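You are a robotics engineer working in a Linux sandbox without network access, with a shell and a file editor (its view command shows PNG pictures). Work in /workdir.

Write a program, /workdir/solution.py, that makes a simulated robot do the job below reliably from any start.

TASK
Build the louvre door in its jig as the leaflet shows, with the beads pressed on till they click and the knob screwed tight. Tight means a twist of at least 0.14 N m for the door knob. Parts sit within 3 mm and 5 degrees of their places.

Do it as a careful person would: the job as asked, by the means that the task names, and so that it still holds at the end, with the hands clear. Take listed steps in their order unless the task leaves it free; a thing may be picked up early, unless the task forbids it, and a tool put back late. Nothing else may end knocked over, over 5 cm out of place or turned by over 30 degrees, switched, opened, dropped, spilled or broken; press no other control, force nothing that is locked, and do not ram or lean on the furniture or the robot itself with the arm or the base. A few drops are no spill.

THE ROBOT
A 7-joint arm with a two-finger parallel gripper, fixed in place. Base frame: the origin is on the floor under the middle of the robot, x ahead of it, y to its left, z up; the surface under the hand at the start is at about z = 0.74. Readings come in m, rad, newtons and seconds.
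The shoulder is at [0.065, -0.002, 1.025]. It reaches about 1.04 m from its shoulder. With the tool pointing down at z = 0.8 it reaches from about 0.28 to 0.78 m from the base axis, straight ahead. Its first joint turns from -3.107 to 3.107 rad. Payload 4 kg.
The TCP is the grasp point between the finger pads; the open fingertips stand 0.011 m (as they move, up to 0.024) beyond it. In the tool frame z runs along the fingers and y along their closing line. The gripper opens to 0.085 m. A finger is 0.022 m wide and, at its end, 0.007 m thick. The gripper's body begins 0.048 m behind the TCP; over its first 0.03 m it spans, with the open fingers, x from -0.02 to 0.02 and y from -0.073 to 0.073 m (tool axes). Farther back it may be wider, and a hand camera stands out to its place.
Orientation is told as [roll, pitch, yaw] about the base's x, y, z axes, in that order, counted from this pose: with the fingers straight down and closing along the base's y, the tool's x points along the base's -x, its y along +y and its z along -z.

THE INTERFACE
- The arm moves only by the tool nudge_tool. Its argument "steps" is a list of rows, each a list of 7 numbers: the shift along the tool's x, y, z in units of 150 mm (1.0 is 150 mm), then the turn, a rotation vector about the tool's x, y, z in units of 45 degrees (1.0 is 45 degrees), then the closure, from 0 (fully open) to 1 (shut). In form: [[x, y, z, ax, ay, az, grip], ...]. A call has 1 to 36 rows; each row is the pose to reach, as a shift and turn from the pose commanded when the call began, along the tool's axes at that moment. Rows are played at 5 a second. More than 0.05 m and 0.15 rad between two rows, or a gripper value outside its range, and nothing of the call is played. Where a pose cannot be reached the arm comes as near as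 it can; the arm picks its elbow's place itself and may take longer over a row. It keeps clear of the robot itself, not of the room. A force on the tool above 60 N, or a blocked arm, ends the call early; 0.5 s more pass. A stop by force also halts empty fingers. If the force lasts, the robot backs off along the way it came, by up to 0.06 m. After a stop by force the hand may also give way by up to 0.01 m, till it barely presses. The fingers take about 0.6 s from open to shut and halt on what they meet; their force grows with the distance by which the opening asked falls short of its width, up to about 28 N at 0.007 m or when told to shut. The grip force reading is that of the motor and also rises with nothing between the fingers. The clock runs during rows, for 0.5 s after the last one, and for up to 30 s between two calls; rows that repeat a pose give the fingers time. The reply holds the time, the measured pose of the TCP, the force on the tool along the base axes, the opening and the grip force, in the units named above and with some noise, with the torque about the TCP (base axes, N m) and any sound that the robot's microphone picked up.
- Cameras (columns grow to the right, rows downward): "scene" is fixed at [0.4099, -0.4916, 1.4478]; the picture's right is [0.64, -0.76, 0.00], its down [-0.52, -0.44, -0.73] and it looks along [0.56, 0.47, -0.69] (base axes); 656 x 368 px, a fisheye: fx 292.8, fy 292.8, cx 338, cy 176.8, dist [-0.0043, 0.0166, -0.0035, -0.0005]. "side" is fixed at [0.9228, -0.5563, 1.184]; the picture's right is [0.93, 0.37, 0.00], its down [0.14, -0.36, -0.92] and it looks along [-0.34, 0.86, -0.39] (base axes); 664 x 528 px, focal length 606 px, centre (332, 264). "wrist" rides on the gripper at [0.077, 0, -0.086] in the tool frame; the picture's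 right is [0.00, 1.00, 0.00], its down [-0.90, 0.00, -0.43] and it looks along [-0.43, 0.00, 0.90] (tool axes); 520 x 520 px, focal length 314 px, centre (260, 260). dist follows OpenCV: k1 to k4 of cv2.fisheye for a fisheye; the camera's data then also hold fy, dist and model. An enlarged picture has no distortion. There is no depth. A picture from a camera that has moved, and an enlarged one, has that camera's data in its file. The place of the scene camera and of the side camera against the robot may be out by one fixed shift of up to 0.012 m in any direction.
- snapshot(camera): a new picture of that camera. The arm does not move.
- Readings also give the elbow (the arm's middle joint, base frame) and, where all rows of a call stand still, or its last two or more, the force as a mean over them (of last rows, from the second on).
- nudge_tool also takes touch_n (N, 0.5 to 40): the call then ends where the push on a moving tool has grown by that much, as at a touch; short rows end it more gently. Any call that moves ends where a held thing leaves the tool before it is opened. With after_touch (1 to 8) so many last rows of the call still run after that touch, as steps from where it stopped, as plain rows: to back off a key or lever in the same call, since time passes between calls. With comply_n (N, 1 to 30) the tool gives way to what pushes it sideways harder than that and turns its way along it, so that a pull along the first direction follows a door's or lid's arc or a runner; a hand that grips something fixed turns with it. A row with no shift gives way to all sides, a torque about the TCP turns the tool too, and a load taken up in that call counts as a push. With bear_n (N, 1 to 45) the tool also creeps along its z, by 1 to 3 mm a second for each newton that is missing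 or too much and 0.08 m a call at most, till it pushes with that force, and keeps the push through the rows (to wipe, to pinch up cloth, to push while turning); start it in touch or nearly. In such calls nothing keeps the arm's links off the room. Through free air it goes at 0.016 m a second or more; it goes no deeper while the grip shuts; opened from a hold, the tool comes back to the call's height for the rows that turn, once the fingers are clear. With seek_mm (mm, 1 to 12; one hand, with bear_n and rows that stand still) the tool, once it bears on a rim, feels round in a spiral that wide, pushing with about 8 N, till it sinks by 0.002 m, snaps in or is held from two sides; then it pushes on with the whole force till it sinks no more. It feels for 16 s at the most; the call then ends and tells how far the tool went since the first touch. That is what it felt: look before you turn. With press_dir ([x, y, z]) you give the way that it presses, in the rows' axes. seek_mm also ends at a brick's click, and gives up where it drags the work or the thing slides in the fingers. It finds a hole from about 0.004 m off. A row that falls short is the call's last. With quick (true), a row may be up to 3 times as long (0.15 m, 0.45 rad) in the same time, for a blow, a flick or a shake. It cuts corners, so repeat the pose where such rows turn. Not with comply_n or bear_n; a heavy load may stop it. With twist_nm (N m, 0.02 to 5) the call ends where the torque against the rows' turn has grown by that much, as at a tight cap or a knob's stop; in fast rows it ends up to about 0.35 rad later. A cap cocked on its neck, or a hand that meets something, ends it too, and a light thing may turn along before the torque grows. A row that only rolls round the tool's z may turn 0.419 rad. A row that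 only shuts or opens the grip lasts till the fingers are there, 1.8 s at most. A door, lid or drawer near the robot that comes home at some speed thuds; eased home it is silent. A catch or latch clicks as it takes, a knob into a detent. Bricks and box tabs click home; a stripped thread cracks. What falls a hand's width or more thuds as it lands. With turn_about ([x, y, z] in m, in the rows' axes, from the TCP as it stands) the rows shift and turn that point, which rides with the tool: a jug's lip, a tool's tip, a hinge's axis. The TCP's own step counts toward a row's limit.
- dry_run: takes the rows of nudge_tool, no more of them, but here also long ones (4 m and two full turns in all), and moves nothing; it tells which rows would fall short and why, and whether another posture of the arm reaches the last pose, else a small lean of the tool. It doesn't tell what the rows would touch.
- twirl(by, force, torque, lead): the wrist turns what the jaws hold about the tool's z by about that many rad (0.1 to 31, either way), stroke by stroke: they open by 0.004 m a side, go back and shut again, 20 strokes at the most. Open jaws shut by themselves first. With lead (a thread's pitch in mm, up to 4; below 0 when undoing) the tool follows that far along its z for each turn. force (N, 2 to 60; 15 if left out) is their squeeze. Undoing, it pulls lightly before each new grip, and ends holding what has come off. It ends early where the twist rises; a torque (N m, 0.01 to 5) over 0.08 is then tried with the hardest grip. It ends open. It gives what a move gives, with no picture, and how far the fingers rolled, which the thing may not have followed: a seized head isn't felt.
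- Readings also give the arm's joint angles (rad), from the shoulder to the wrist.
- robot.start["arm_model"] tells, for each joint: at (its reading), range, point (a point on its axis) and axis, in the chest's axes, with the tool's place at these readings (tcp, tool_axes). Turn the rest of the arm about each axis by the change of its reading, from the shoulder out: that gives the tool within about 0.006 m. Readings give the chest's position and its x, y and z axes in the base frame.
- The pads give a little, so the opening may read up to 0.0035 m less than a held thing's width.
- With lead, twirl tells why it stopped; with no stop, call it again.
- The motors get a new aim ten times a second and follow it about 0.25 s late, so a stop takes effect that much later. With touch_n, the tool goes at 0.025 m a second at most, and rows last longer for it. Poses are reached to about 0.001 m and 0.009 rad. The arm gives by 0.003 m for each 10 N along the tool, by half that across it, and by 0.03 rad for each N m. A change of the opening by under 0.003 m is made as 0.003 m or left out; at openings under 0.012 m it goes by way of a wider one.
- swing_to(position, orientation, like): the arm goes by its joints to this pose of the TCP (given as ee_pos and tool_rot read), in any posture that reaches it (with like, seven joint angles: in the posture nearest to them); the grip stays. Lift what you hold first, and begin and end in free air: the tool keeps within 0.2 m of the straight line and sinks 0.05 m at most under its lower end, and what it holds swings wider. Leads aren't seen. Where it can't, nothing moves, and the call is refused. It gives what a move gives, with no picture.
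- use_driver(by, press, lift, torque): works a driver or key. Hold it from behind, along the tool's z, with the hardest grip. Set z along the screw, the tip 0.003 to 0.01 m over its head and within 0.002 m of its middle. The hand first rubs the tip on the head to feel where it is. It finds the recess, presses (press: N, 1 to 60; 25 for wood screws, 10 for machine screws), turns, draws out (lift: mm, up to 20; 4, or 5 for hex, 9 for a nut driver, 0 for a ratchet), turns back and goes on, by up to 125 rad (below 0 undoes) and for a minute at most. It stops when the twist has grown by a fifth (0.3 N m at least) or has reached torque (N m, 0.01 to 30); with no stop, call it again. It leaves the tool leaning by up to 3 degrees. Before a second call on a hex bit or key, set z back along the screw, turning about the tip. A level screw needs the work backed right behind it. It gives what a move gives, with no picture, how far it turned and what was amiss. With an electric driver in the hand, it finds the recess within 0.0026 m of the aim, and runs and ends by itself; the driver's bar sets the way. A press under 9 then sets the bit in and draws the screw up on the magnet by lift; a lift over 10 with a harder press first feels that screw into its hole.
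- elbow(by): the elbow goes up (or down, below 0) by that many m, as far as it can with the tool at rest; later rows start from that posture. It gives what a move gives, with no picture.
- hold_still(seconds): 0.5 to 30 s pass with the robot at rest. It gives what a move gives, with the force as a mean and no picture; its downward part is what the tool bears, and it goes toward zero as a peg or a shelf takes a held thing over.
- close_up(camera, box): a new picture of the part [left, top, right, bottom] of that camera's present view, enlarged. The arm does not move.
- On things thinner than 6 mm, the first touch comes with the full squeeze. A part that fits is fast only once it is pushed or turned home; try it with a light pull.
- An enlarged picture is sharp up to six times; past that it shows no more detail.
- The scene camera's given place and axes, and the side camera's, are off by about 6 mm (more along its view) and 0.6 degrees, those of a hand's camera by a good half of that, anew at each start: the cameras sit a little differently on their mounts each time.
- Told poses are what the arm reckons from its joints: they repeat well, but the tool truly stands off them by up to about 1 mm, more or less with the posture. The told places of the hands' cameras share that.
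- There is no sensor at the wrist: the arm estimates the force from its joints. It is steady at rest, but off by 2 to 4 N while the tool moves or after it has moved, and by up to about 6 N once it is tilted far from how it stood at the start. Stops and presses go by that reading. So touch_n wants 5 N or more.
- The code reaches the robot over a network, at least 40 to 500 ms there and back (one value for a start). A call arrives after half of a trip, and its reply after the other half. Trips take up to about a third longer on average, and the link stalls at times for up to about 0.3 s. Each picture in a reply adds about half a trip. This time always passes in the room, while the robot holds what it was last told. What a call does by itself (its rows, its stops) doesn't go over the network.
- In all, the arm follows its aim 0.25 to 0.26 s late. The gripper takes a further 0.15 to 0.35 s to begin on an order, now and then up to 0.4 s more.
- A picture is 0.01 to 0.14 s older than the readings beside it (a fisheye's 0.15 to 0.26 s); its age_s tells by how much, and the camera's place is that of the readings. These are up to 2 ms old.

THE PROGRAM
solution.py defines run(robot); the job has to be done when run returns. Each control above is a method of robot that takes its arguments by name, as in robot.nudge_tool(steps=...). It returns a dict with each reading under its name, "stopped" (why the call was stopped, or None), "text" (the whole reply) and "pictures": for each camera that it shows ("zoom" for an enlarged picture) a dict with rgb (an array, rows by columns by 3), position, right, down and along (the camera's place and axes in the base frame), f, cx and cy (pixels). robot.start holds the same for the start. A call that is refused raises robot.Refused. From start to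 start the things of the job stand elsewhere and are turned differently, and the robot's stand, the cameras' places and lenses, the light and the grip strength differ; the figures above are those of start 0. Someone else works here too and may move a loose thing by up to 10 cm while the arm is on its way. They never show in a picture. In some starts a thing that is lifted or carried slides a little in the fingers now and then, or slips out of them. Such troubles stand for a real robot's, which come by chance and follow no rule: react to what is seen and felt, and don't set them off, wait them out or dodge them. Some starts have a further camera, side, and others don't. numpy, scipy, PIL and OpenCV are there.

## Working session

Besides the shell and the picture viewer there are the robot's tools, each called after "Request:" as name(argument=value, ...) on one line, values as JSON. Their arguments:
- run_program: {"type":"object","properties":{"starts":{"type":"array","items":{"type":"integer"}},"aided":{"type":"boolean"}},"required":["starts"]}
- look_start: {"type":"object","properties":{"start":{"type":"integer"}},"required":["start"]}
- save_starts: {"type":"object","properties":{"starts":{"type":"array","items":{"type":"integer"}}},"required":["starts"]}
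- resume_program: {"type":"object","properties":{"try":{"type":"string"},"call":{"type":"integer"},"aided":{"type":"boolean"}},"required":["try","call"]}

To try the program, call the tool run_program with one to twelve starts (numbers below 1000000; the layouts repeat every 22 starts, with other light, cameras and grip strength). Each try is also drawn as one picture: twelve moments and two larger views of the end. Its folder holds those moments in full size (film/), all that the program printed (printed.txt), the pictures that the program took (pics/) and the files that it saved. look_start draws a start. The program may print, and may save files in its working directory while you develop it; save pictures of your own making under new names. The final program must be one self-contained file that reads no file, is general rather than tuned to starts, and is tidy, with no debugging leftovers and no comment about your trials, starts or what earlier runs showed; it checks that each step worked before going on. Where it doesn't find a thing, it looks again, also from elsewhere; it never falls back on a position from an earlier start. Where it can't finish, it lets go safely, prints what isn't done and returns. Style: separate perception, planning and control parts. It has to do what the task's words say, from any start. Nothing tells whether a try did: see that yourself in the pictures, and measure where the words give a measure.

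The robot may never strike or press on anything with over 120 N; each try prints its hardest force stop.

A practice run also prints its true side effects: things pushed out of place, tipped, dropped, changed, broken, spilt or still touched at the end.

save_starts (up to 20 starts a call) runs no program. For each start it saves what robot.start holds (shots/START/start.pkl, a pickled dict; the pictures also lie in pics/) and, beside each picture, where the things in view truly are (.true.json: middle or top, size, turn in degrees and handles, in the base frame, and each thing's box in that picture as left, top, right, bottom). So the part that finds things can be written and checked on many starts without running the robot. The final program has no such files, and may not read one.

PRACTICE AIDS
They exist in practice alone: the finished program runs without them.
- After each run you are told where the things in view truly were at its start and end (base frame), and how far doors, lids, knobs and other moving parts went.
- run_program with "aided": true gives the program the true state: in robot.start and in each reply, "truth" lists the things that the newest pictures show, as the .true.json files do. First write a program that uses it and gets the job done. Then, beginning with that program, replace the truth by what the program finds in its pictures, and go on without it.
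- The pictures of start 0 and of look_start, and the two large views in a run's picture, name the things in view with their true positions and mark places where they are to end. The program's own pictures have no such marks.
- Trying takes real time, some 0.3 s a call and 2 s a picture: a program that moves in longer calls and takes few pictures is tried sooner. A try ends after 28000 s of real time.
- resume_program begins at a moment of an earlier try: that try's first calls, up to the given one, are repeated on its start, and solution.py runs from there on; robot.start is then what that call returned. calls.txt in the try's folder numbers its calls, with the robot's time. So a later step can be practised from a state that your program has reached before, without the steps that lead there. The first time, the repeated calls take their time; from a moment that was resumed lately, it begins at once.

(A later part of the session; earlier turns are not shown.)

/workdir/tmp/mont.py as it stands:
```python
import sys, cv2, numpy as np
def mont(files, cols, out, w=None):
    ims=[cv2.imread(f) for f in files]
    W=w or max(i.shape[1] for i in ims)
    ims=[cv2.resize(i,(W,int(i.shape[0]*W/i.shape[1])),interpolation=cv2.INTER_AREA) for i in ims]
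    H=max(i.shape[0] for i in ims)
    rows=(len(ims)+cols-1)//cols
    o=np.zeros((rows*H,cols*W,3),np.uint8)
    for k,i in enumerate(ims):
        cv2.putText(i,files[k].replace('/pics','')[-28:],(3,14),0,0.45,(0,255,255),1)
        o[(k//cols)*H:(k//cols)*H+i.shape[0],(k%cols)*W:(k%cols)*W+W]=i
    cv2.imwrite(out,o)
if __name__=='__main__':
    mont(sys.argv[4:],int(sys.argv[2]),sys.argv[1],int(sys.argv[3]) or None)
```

View /workdir/tmp/a.png

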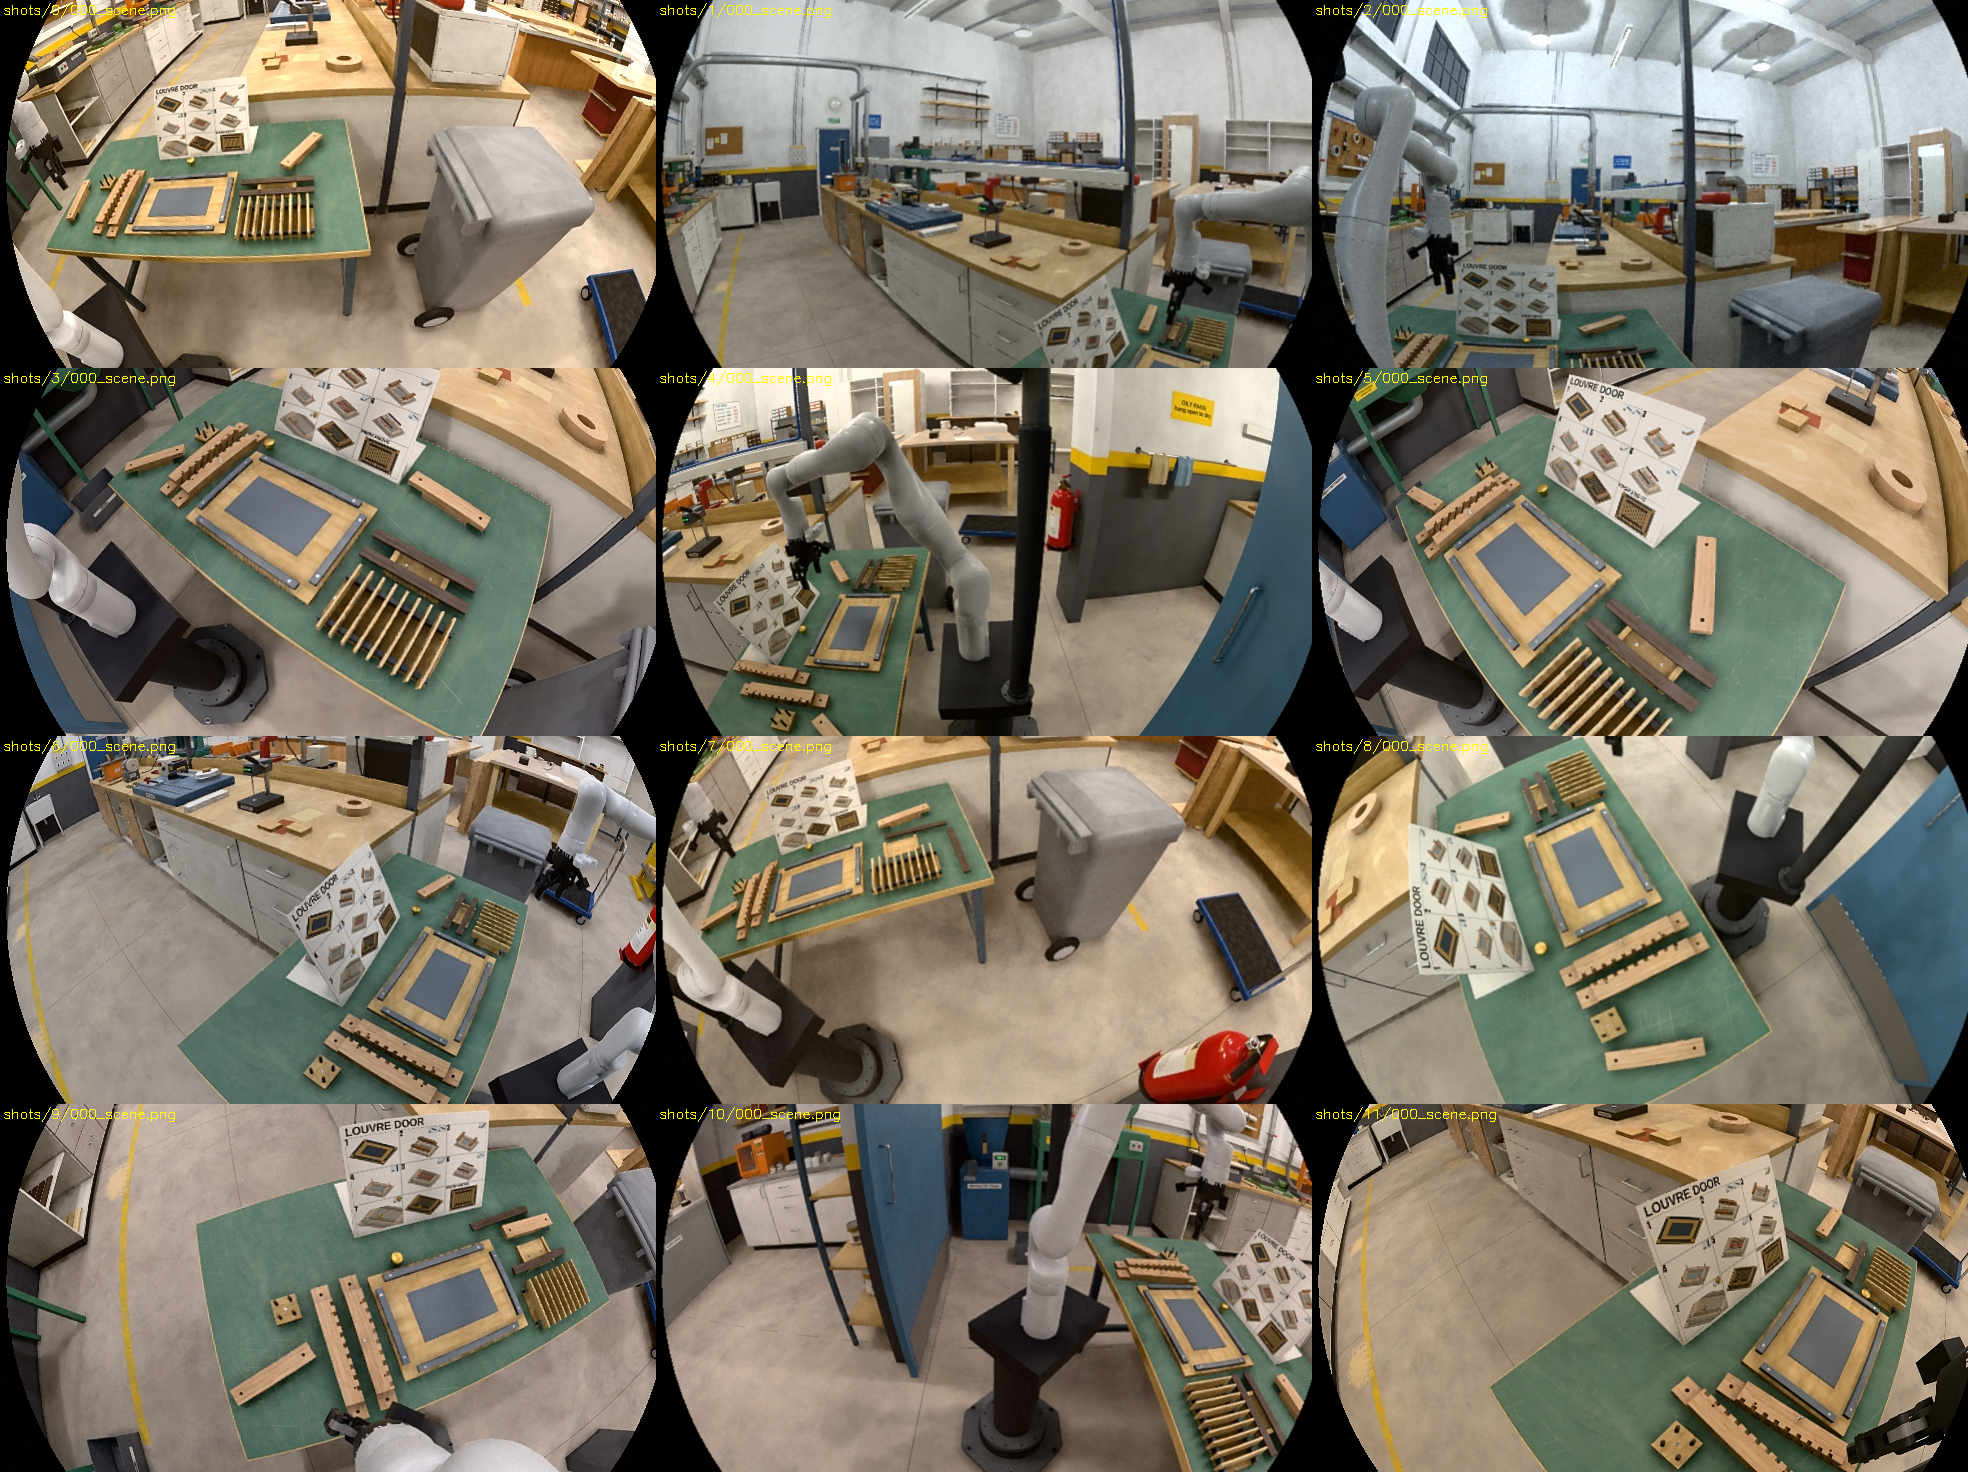

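```bash
cd /workdir; python3 tmp/mont.py tmp/a.png 4 500 $(for i in 0 1 2 3 4 5 6 7 8 9 10 11; do echo shots/$i/pics/000_side.png; done); python3 tmp/mont.py tmp/b.png 4 500 $(for i in 12 13 14 15 16 17 18 19 20 21 22 23; do echo shots/$i/pics/000_side.png; done)
```

```text
(no output)
```

View /workdir/tmp/a.png

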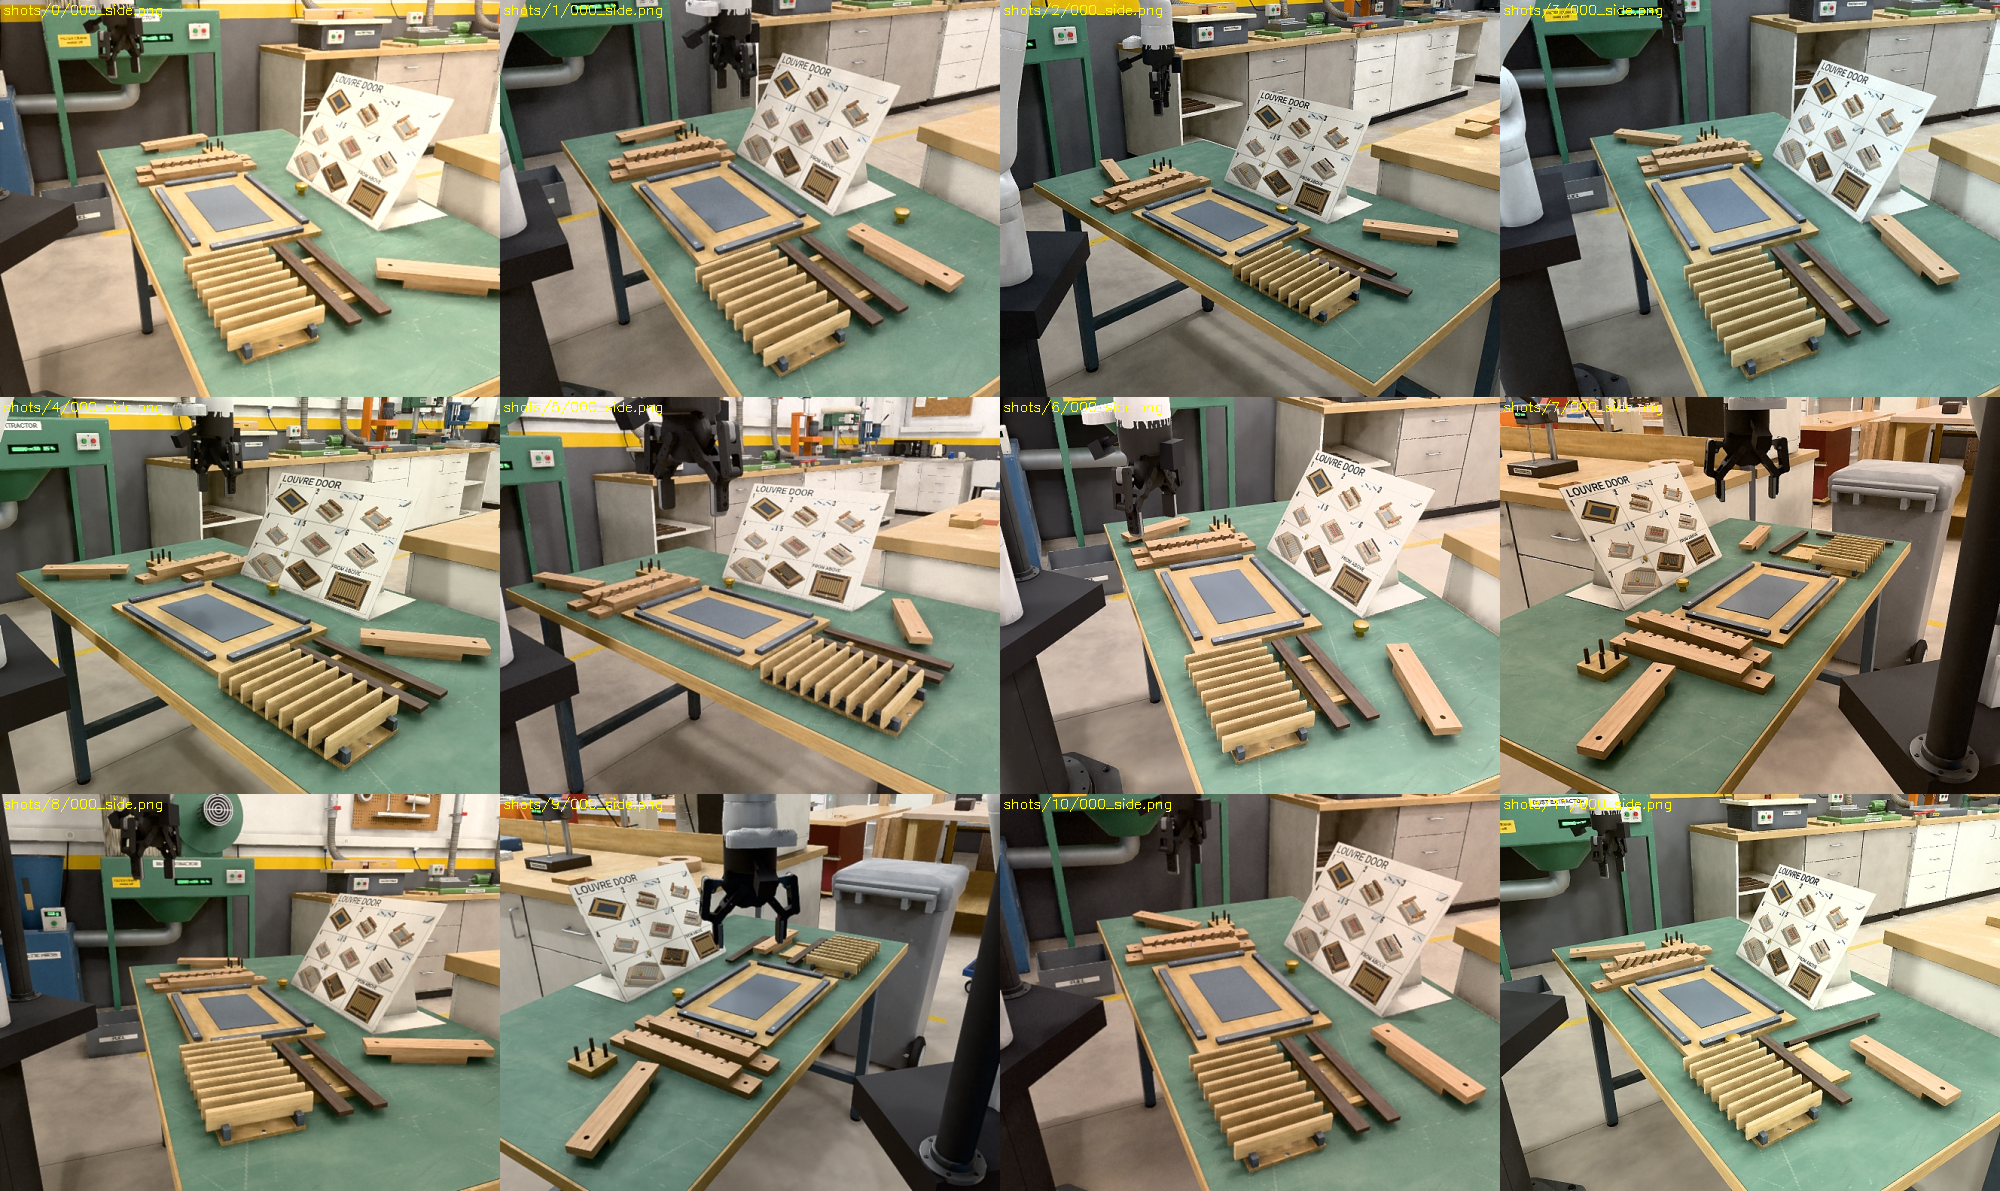

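View /workdir/tmp/b.png

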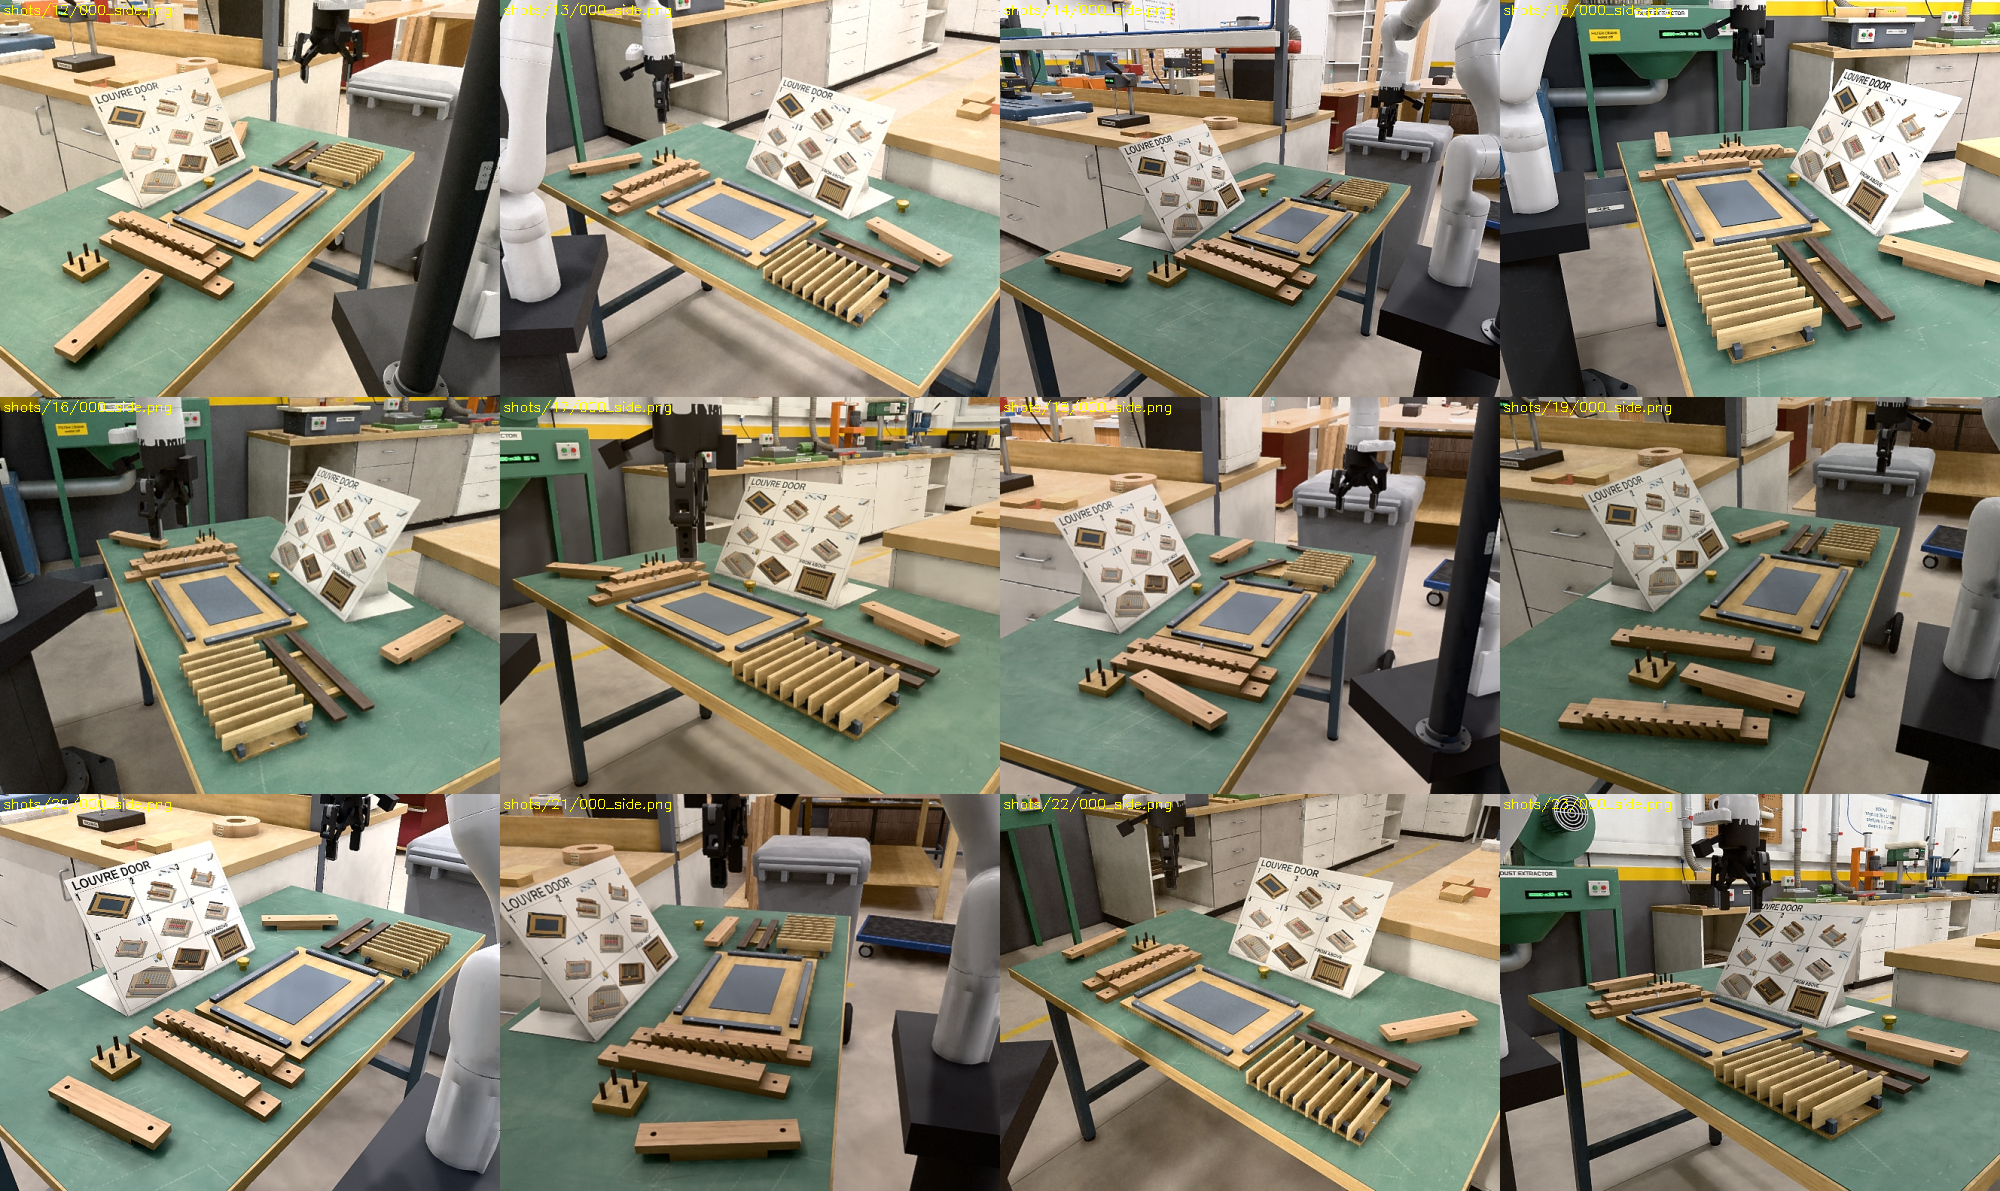

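```bash
cd /workdir; cat > solution.py <<'E'
import numpy as np, cv2, time, pickle
from scipy.spatial.transform import Rotation as Rot
R0=np.diag([-1.,1,-1])
def rpy(R): return Rot.from_matrix(R@R0).as_euler('xyz')
def mat(r): return Rot.from_euler('xyz',r).as_matrix()@R0
def run(robot):
    print(robot.start.keys(), [a for a in dir(robot)])
    print(robot.start.get('truth'))
    def sw(p,R):
        r=robot.swing_to(position=list(map(float,p)),orientation=list(map(float,rpy(R))))
        print(r['text']); return r
    R=Rot.from_euler('z',45,degrees=True).as_matrix()@Rot.from_euler('y',-30,degrees=True).as_matrix()@R0
    r=sw([0.50,0.30,1.02],R)
    r=robot.snapshot(camera='wrist'); print(r['text'], r.keys())
    for b in ([100,60,420,380],[100,60,260,220],[260,60,420,220],[100,200,260,360],[260,200,420,360]):
        r=robot.close_up(camera='wrist',box=b); print(r['text']); print({k:(v if k!='rgb' else v.shape) for k,v in r['pictures']['zoom'].items()})
    r=robot.nudge_tool(steps=[[0,0,-0.1,0,0,0,0]]); print(r['text'], r.keys(), r['pictures'].keys())
    R=Rot.from_euler('z',45,degrees=True).as_matrix()@Rot.from_euler('y',15,degrees=True).as_matrix()@R0
    r=sw([0.46,0.26,1.05],R)
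    r=robot.snapshot(camera='wrist'); print(r.get('truth'))
    r=robot.close_up(camera='side',box=[380,90,610,310]);print({k:(v if k!='rgb' else v.shape) for k,v in r['pictures']['zoom'].items()})
E
```

```text
(no output)
```

Request:
run_program(starts=[0], aided=true)

```text
start 0: the program ran to its end; ended at 23 s after 11 calls; force stops 0; side effects: none; picture: runs/003_start0/film.png
truly, at the start (base frame, m): knob stile middle [0.353, 0.497, 0.761], turned 46.0 degrees; plain stile middle [0.311, 0.555, 0.755], turned 42.0 degrees; door rail middle [0.985, 0.164, 0.755], turned 101.0 degrees; door rail middle [0.16, 0.702, 0.755], turned -37.0 degrees; walnut peg middle [0.289, 0.682, 0.767], turned -135.0 degrees; walnut peg middle [0.315, 0.657, 0.767], turned -135.0 degrees; walnut peg middle [0.315, 0.708, 0.767], turned -135.0 degrees; walnut peg middle [0.34, 0.682, 0.767], turned -135.0 degrees; louvre slat middle [0.623, 0.07, 0.77], turned -45.0 degrees; louvre slat middle [0.641, 0.052, 0.77], turned -45.0 degrees; louvre slat middle [0.66, 0.033, 0.77], turned -45.0 degrees; louvre slat middle [0.678, 0.015, 0.77], turned -45.0 degrees; louvre slat middle [0.697, -0.003, 0.77], turned -45.0 degrees; louvre slat middle [0.715, -0.022, 0.77], turned -45.0 degrees; louvre slat middle [0.733, -0.04, 0.77], turned -45.0 degrees; louvre slat middle [0.752, -0.059, 0.77], turned -45.0 degrees
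truly, at the end (base frame, m): knob stile middle [0.353, 0.497, 0.761], turned 46.0 degrees; plain stile middle [0.311, 0.555, 0.755], turned 42.0 degrees; door rail middle [0.985, 0.164, 0.755], turned 101.0 degrees; door rail middle [0.16, 0.702, 0.755], turned -37.0 degrees; walnut peg middle [0.289, 0.682, 0.767], turned -135.0 degrees; walnut peg middle [0.315, 0.657, 0.767], turned -135.0 degrees; walnut peg middle [0.315, 0.708, 0.767], turned -135.0 degrees; walnut peg middle [0.34, 0.682, 0.767], turned -135.0 degrees; louvre slat middle [0.623, 0.07, 0.77], turned -45.0 degrees; louvre slat middle [0.641, 0.052, 0.77], turned -45.0 degrees; louvre slat middle [0.66, 0.033, 0.77], turned -45.0 degrees; louvre slat middle [0.678, 0.015, 0.77], turned -45.0 degrees; louvre slat middle [0.697, -0.003, 0.77], turned -45.0 degrees; louvre slat middle [0.715, -0.022, 0.77], turned -45.0 degrees; louvre slat middle [0.733, -0.04, 0.77], turned -45.0 degrees; louvre slat middle [0.752, -0.059, 0.77], turned -45.0 degrees
entre': [0.353, 0.497, 0.761], 'size': [0.336, 0.044, 0.042], 'yaw': 46.0, 'tilt': 0, 'foot_top_z': [0.74, 0.782]}, {'name': 'plain stile', 'centre': [0.311, 0.555, 0.755], 'size': [0.336, 0.044, 0.03], 'yaw': 42.0, 'tilt': 0, 'foot_top_z': [0.74, 0.77]}, {'name': 'door rail', 'centre': [0.985, 0.164, 0.755], 'size': [0.042, 0.22, 0.03], 'yaw': 101.0, 'tilt': 0, 'foot_top_z': [0.74, 0.77]}, {'name': 'door rail', 'centre': [0.16, 0.702, 0.755], 'size': [0.042, 0.22, 0.03], 'yaw': -37.0, 'tilt': 0, 'foot_top_z': [0.74, 0.77]}, {'name': 'walnut peg', 'centre': [0.289, 0.682, 0.767], 'size': [0.008, 0.008, 0.042], 'yaw': -135.0, 'tilt': 0, 'foot_top_z': [0.746, 0.788]}, {'name': 'walnut peg', 'centre': [0.315, 0.657, 0.767], 'size': [0.008, 0.008, 0.042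], 'yaw': -135.0, 'tilt': 0, 'foot_top_z': [0.746, 0.788]}, {'name': 'walnut peg', 'centre': [0.315, 0.708, 0.767], 'size': [0.008, 0.008, 0.042], 'yaw': -135.0, 'tilt': 0, 'foot_top_z': [0.746, 0.788]}, {'name': 'walnut peg', 'centre': [0.34, 0.682, 0.767], 'size': [0.008, 0.008, 0.042], 'yaw': -135.0, 'tilt': 0, 'foot_top_z': [0.746, 0.788]}, {'name': 'louvre slat', 'centre': [0.623, 0.07, 0.77], 'size': [0.006, 0.147, 0.03], 'yaw': -45.0, 'tilt': 0, 'foot_top_z': [0.755, 0.785]}, {'name': 'louvre slat', 'centre': [0.641, 0.052, 0.77], 'size': [0.006, 0.147, 0.03], 'yaw': -45.0, 'tilt': 0, 'foot_top_z': [0.755, 0.785]}, {'name': 'louvre slat', 'centre': [0.66, 0.033, 0.77], 'size': [0.006, 0.147, 0.03], 'yaw': -45.0, 'tilt': 0, 'foot_top_z': [0.755, 0.785]}, {'name': 'louvre slat', 'centre': [0.678, 0.015, 0.77], 'size': [0.006, 0.147, 0.03], 'yaw': -45.0, 'tilt': 0, 'foot_top_z': [0.755, 0.785]}, {'name': 'louvre slat', 'centre': [0.697, -0.003, 0.77], 'size': [0.006, 0.147, 0.03], 'yaw': -45.0, 'tilt': 0, 'foot_top_z': [0.755, 0.785]}, {'name': 'louvre slat', 'centre': [0.715, -0.022, 0.77], 'size': [0.006, 0.147, 0.03], 'yaw': -45.0, 'tilt': 0, 'foot_top_z': [0.755, 0.785]}, {'name': 'louvre slat', 'centre': [0.733, -0.04, 0.77], 'size': [0.006, 0.147, 0.03], 'yaw': -45.0, 'tilt': 0, 'foot_top_z': [0.755, 0.785]}, {'name': 'louvre slat', 'centre': [0.752, -0.059, 0.77], 'size': [0.006, 0.147, 0.03], 'yaw': -45.0, 'tilt': 0, 'foot_top_z': [0.755, 0.785]}]
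{'position': array([ 0.9228, -0.5563,  1.184 ]), 'right': array([0.9304, 0.3665, 0.    ]), 'down': array([ 0.1435, -0.3641, -0.9202]), 'along': array([-0.3373,  0.8562, -0.3914]), 'f': 1453.8, 'cx': -59.2, 'cy': 417.6, 'age_s': 0.025, 'rgb': (528, 664, 3)}
```

```bash
cd /workdir; ls -R runs/003_start0; cut -c1-700 runs/003_start0/printed.txt; cat runs/003_start0/calls.txt
```

```text
runs/003_start0:
calls.txt
film
film.png
pics
printed.txt
solution.py

runs/003_start0/film:
00_0s.png
01_0s.png
02_5s.png
03_5s.png
04_5s.png
05_5s.png
06_23s.png
07_23s.png
08_23s.png
09_23s.png
10_23s.png
11_23s.png

runs/003_start0/pics:
000_scene.json
000_scene.png
000_side.json
000_side.png
000_wrist.json
000_wrist.png
002_wrist.json
002_wrist.png
004_zoom.json
004_zoom.png
005_zoom.json
005_zoom.png
006_zoom.json
006_zoom.png
007_zoom.json
007_zoom.png
008_zoom.json
008_zoom.png
012_wrist.json
012_wrist.png
013_zoom.json
013_zoom.png
dict_keys(['stopped', 'text', 'clock', 'ee_pos', 'tool_rot', 'force', 'moment', 'finger_gap', 'gripper_force', 'joint angles', 'elbow', 'chest position', 'chest axes', 'truth', 'pictures', 'arm_model']) ['Refused', '__class__', '__delattr__', '__dict__', '__dir__', '__doc__', '__eq__', '__firstlineno__', '__format__', '__ge__', '__getattr__', '__getattribute__', '__getstate__', '__gt__', '__hash__', '__init__', '__init_subclass__', '__le__', '__lt__', '__module__', '__ne__', '__new__', '__reduce__', '__reduce_ex__', '__repr__', '__setattr__', '__sizeof__', '__static_attributes__', '__str__', '__subclasshook__', '__weakref__', '_answer', '_n', 'start']
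[{'name': 'knob stile', 'centre': [0.353, 0.497, 0.761], 'size': [0.336, 0.044, 0.042], 'yaw': 46.0, 'tilt': 0, 'foot_top_z': [0.74, 0.782]}, {'name': 'plain stile', 'centre': [0.311, 0.555, 0.755], 'size': [0.336, 0.044, 0.03], 'yaw': 42.0, 'tilt': 0, 'foot_top_z': [0.74, 0.77]}, {'name': 'door rail', 'centre': [0.985, 0.164, 0.755], 'size': [0.042, 0.22, 0.03], 'yaw': 101.0, 'tilt': 0, 'foot_top_z': [0.74, 0.77]}, {'name': 'door rail', 'centre': [0.16, 0.702, 0.755], 'size': [0.042, 0.22, 0.03], 'yaw': -37.0, 'tilt': 0, 'foot_top_z': [0.74, 0.77]}, {'name': 'walnut peg', 'centre': [0.289, 0.682, 0.767], 'size': [0.008, 0.008, 0.042], 'yaw': -135.0, 'tilt': 0, 'foot_top_z': [0.746, 0.788]},
clock: 4.9
ee_pos: [0.4995, 0.3002, 1.0192]
tool_rot: [0.0, -0.527, 0.78]
force: [-1.1, 1.9, -1.5]
moment: [-0.11, -0.16, -0.06]
finger_gap: 0.0852
gripper_force: 0.1
joint angles: [2.691, -0.665, 1.634, 1.838, 0.984, 0.864, 2.543]
elbow: [0.294, -0.0999, 1.3601]
chest position: [-0.0001, 0.0002, 1.0247]
chest axes: [[1.0, 0.0, 0.0], [0.0, 1.0, 0.0], [0.0, 0.0, 1.0]]
taken dict_keys(['stopped', 'text', 'taken', 'truth', 'pictures'])
1.62 times; it has an f, cx and cy of its own
{'position': array([0.4206, 0.223 , 1.0553]), 'right': array([-7.036e-01,  7.106e-01, -4.000e-04]), 'down': array([0.3998, 0.3964, 0.8264]), 'along': array([ 0.5874,  0.5813, -0.5631]), 'f': 510.4, 'cx': 260.0, 'cy': 325.0, 'age_s': 0.037, 'rgb': (520, 520, 3)}
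3.25 times; it has an f, cx and cy of its own
{'position': array([0.4206, 0.223 , 1.0554]), 'right': array([-7.035e-01,  7.107e-01, -5.000e-04]), 'down': array([0.3997, 0.3963, 0.8265]), 'along': array([ 0.5875,  0.5813, -0.5629]), 'f': 1020.8, 'cx': 520.0, 'cy': 650.0, 'age_s': 0.051, 'rgb': (520, 520, 3)}
3.25 times; it has an f, cx and cy of its own
{'position': array([0.4206, 0.223 , 1.0555]), 'right': array([-7.035e-01,  7.107e-01, -5.000e-04]), 'down': array([0.3997, 0.3963, 0.8266]), 'along': array([ 0.5876,  0.5813, -0.5628]), 'f': 1020.8, 'cx': 0.0, 'cy': 650.0, 'age_s': 0.031, 'rgb': (520, 520, 3)}
3.25 times; it has an f, cx and cy of its own
{'position': array([0.4206, 0.223 , 1.0555]), 'right': array([-7.035e-01,  7.107e-01, -6.000e-04]), 'down': array([0.3996, 0.3963, 0.8266]), 'along': array([ 0.5876,  0.5813, -0.5628]), 'f': 1020.8, 'cx': 520.0, 'cy': 195.0, 'age_s': 0.045, 'rgb': (520, 520, 3)}
3.25 times; it has an f, cx and cy of its own
{'position': array([0.4206, 0.223 , 1.0555]), 'right': array([-7.035e-01,  7.107e-01, -6.000e-04]), 'down': array([0.3996, 0.3962, 0.8266]), 'along': array([ 0.5876,  0.5813, -0.5628]), 'f': 1020.8, 'cx': 0.0, 'cy': 195.0, 'age_s': 0.025, 'rgb': (520, 520, 3)}
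clock: 7.0
ee_pos: [0.4944, 0.2946, 1.0326]
tool_rot: [0.0, -0.523, 0.785]
force: [-1.0, 0.0, -2.6]
moment: [0.18, -0.09, 0.11]
finger_gap: 0.0852
gripper_force: 0.0
joint angles: [2.653, -0.642, 1.599, 1.826, 0.932, 0.887, 2.588]
elbow: [0.283, -0.1051, 1.3659]
joints allow a turn about the tool's z of: [6.283, -0.698]
chest position: [-0.0001, 0.0002, 1.0247]
chest axes: [[1.0, 0.0, 0.0], [0.0, 1.0, 0.0], [0.0, 0.0, 1.0]] dict_keys(['stopped', 'text', 'clock', 'ee_pos', 'tool_rot', 'force', 'moment', 'finger_gap', 'gripper_force', 'joint angles', 'elbow', "joints allow a turn about the tool's z of", 'chest position', 'chest axes', 'truth', 'pictures']) dict_keys([])
clock: 22.8
ee_pos: [0.4598, 0.26, 1.0503]
tool_rot: [0.004, 0.259, 0.787]
force: [-0.5, 1.2, -1.6]
moment: [-0.2, 0.07, -0.1]
finger_gap: 0.0852
gripper_force: 0.1
joint angles: [0.998, 0.696, 0.876, 1.047, -0.387, 1.822, -2.606]
elbow: [0.2149, 0.226, 1.344]
chest position: [-0.0001, 0.0002, 1.0247]
chest axes: [[1.0, 0.0, 0.0], [0.0, 1.0, 0.0], [0.0, 0.0, 1.0]]
[{'name': 'knob stile', 'centre': [0.353, 0.497, 0.761], 'size': [0.336, 0.044, 0.042], 'yaw': 46.0, 'tilt': 0, 'foot_top_z': [0.74, 0.782]}, {'name': 'plain stile', 'centre': [0.311, 0.555, 0.755], 'size': [0.336, 0.044, 0.03], 'yaw': 42.0, 'tilt': 0, 'foot_top_z': [0.74, 0.77]}, {'name': 'door rail', 'centre': [0.985, 0.164, 0.755], 'size': [0.042, 0.22, 0.03], 'yaw': 101.0, 'tilt': 0, 'foot_top_z': [0.74, 0.77]}, {'name': 'door rail', 'centre': [0.16, 0.702, 0.755], 'size': [0.042, 0.22, 0.03], 'yaw': -37.0, 'tilt': 0, 'foot_top_z': [0.74, 0.77]}, {'name': 'walnut peg', 'centre': [0.289, 0.682, 0.767], 'size': [0.008, 0.008, 0.042], 'yaw': -135.0, 'tilt': 0, 'foot_top_z': [0.746, 0.788]},
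{'position': array([ 0.9228, -0.5563,  1.184 ]), 'right': array([0.9304, 0.3665, 0.    ]), 'down': array([ 0.1435, -0.3641, -0.9202]), 'along': array([-0.3373,  0.8562, -0.3914]), 'f': 1453.8, 'cx': -59.2, 'cy': 417.6, 'age_s': 0.025, 'rgb': (528, 664, 3)}
1 4.9 s swing_to
2 5.0 s snapshot
3 5.2 s close_up
4 5.4 s close_up
5 5.6 s close_up
6 5.8 s close_up
7 6.0 s close_up
8 7.0 s nudge_tool
9 22.8 s swing_to
10 22.9 s snapshot
11 23.1 s close_up
```

View /workdir/runs/003_start0/film.png

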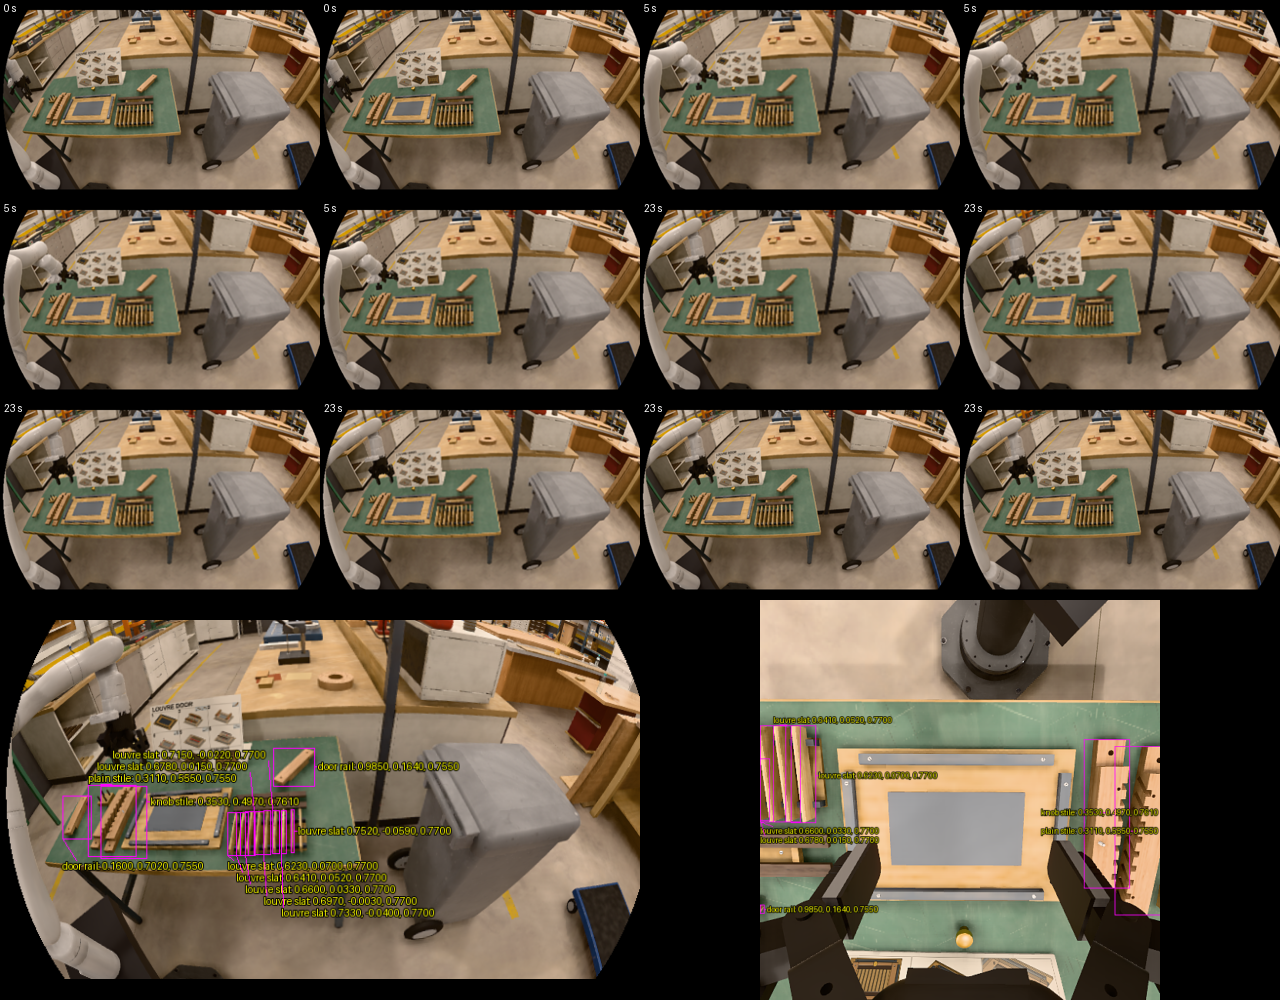

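```bash
cd /workdir; python3 tmp/mont.py tmp/a.png 3 0 runs/003_start0/pics/00{2_wrist,4_zoom,7_zoom,8_zoom}.png runs/003_start0/pics/01{2_wrist,3_zoom}.png
```

```text
(no output)
```

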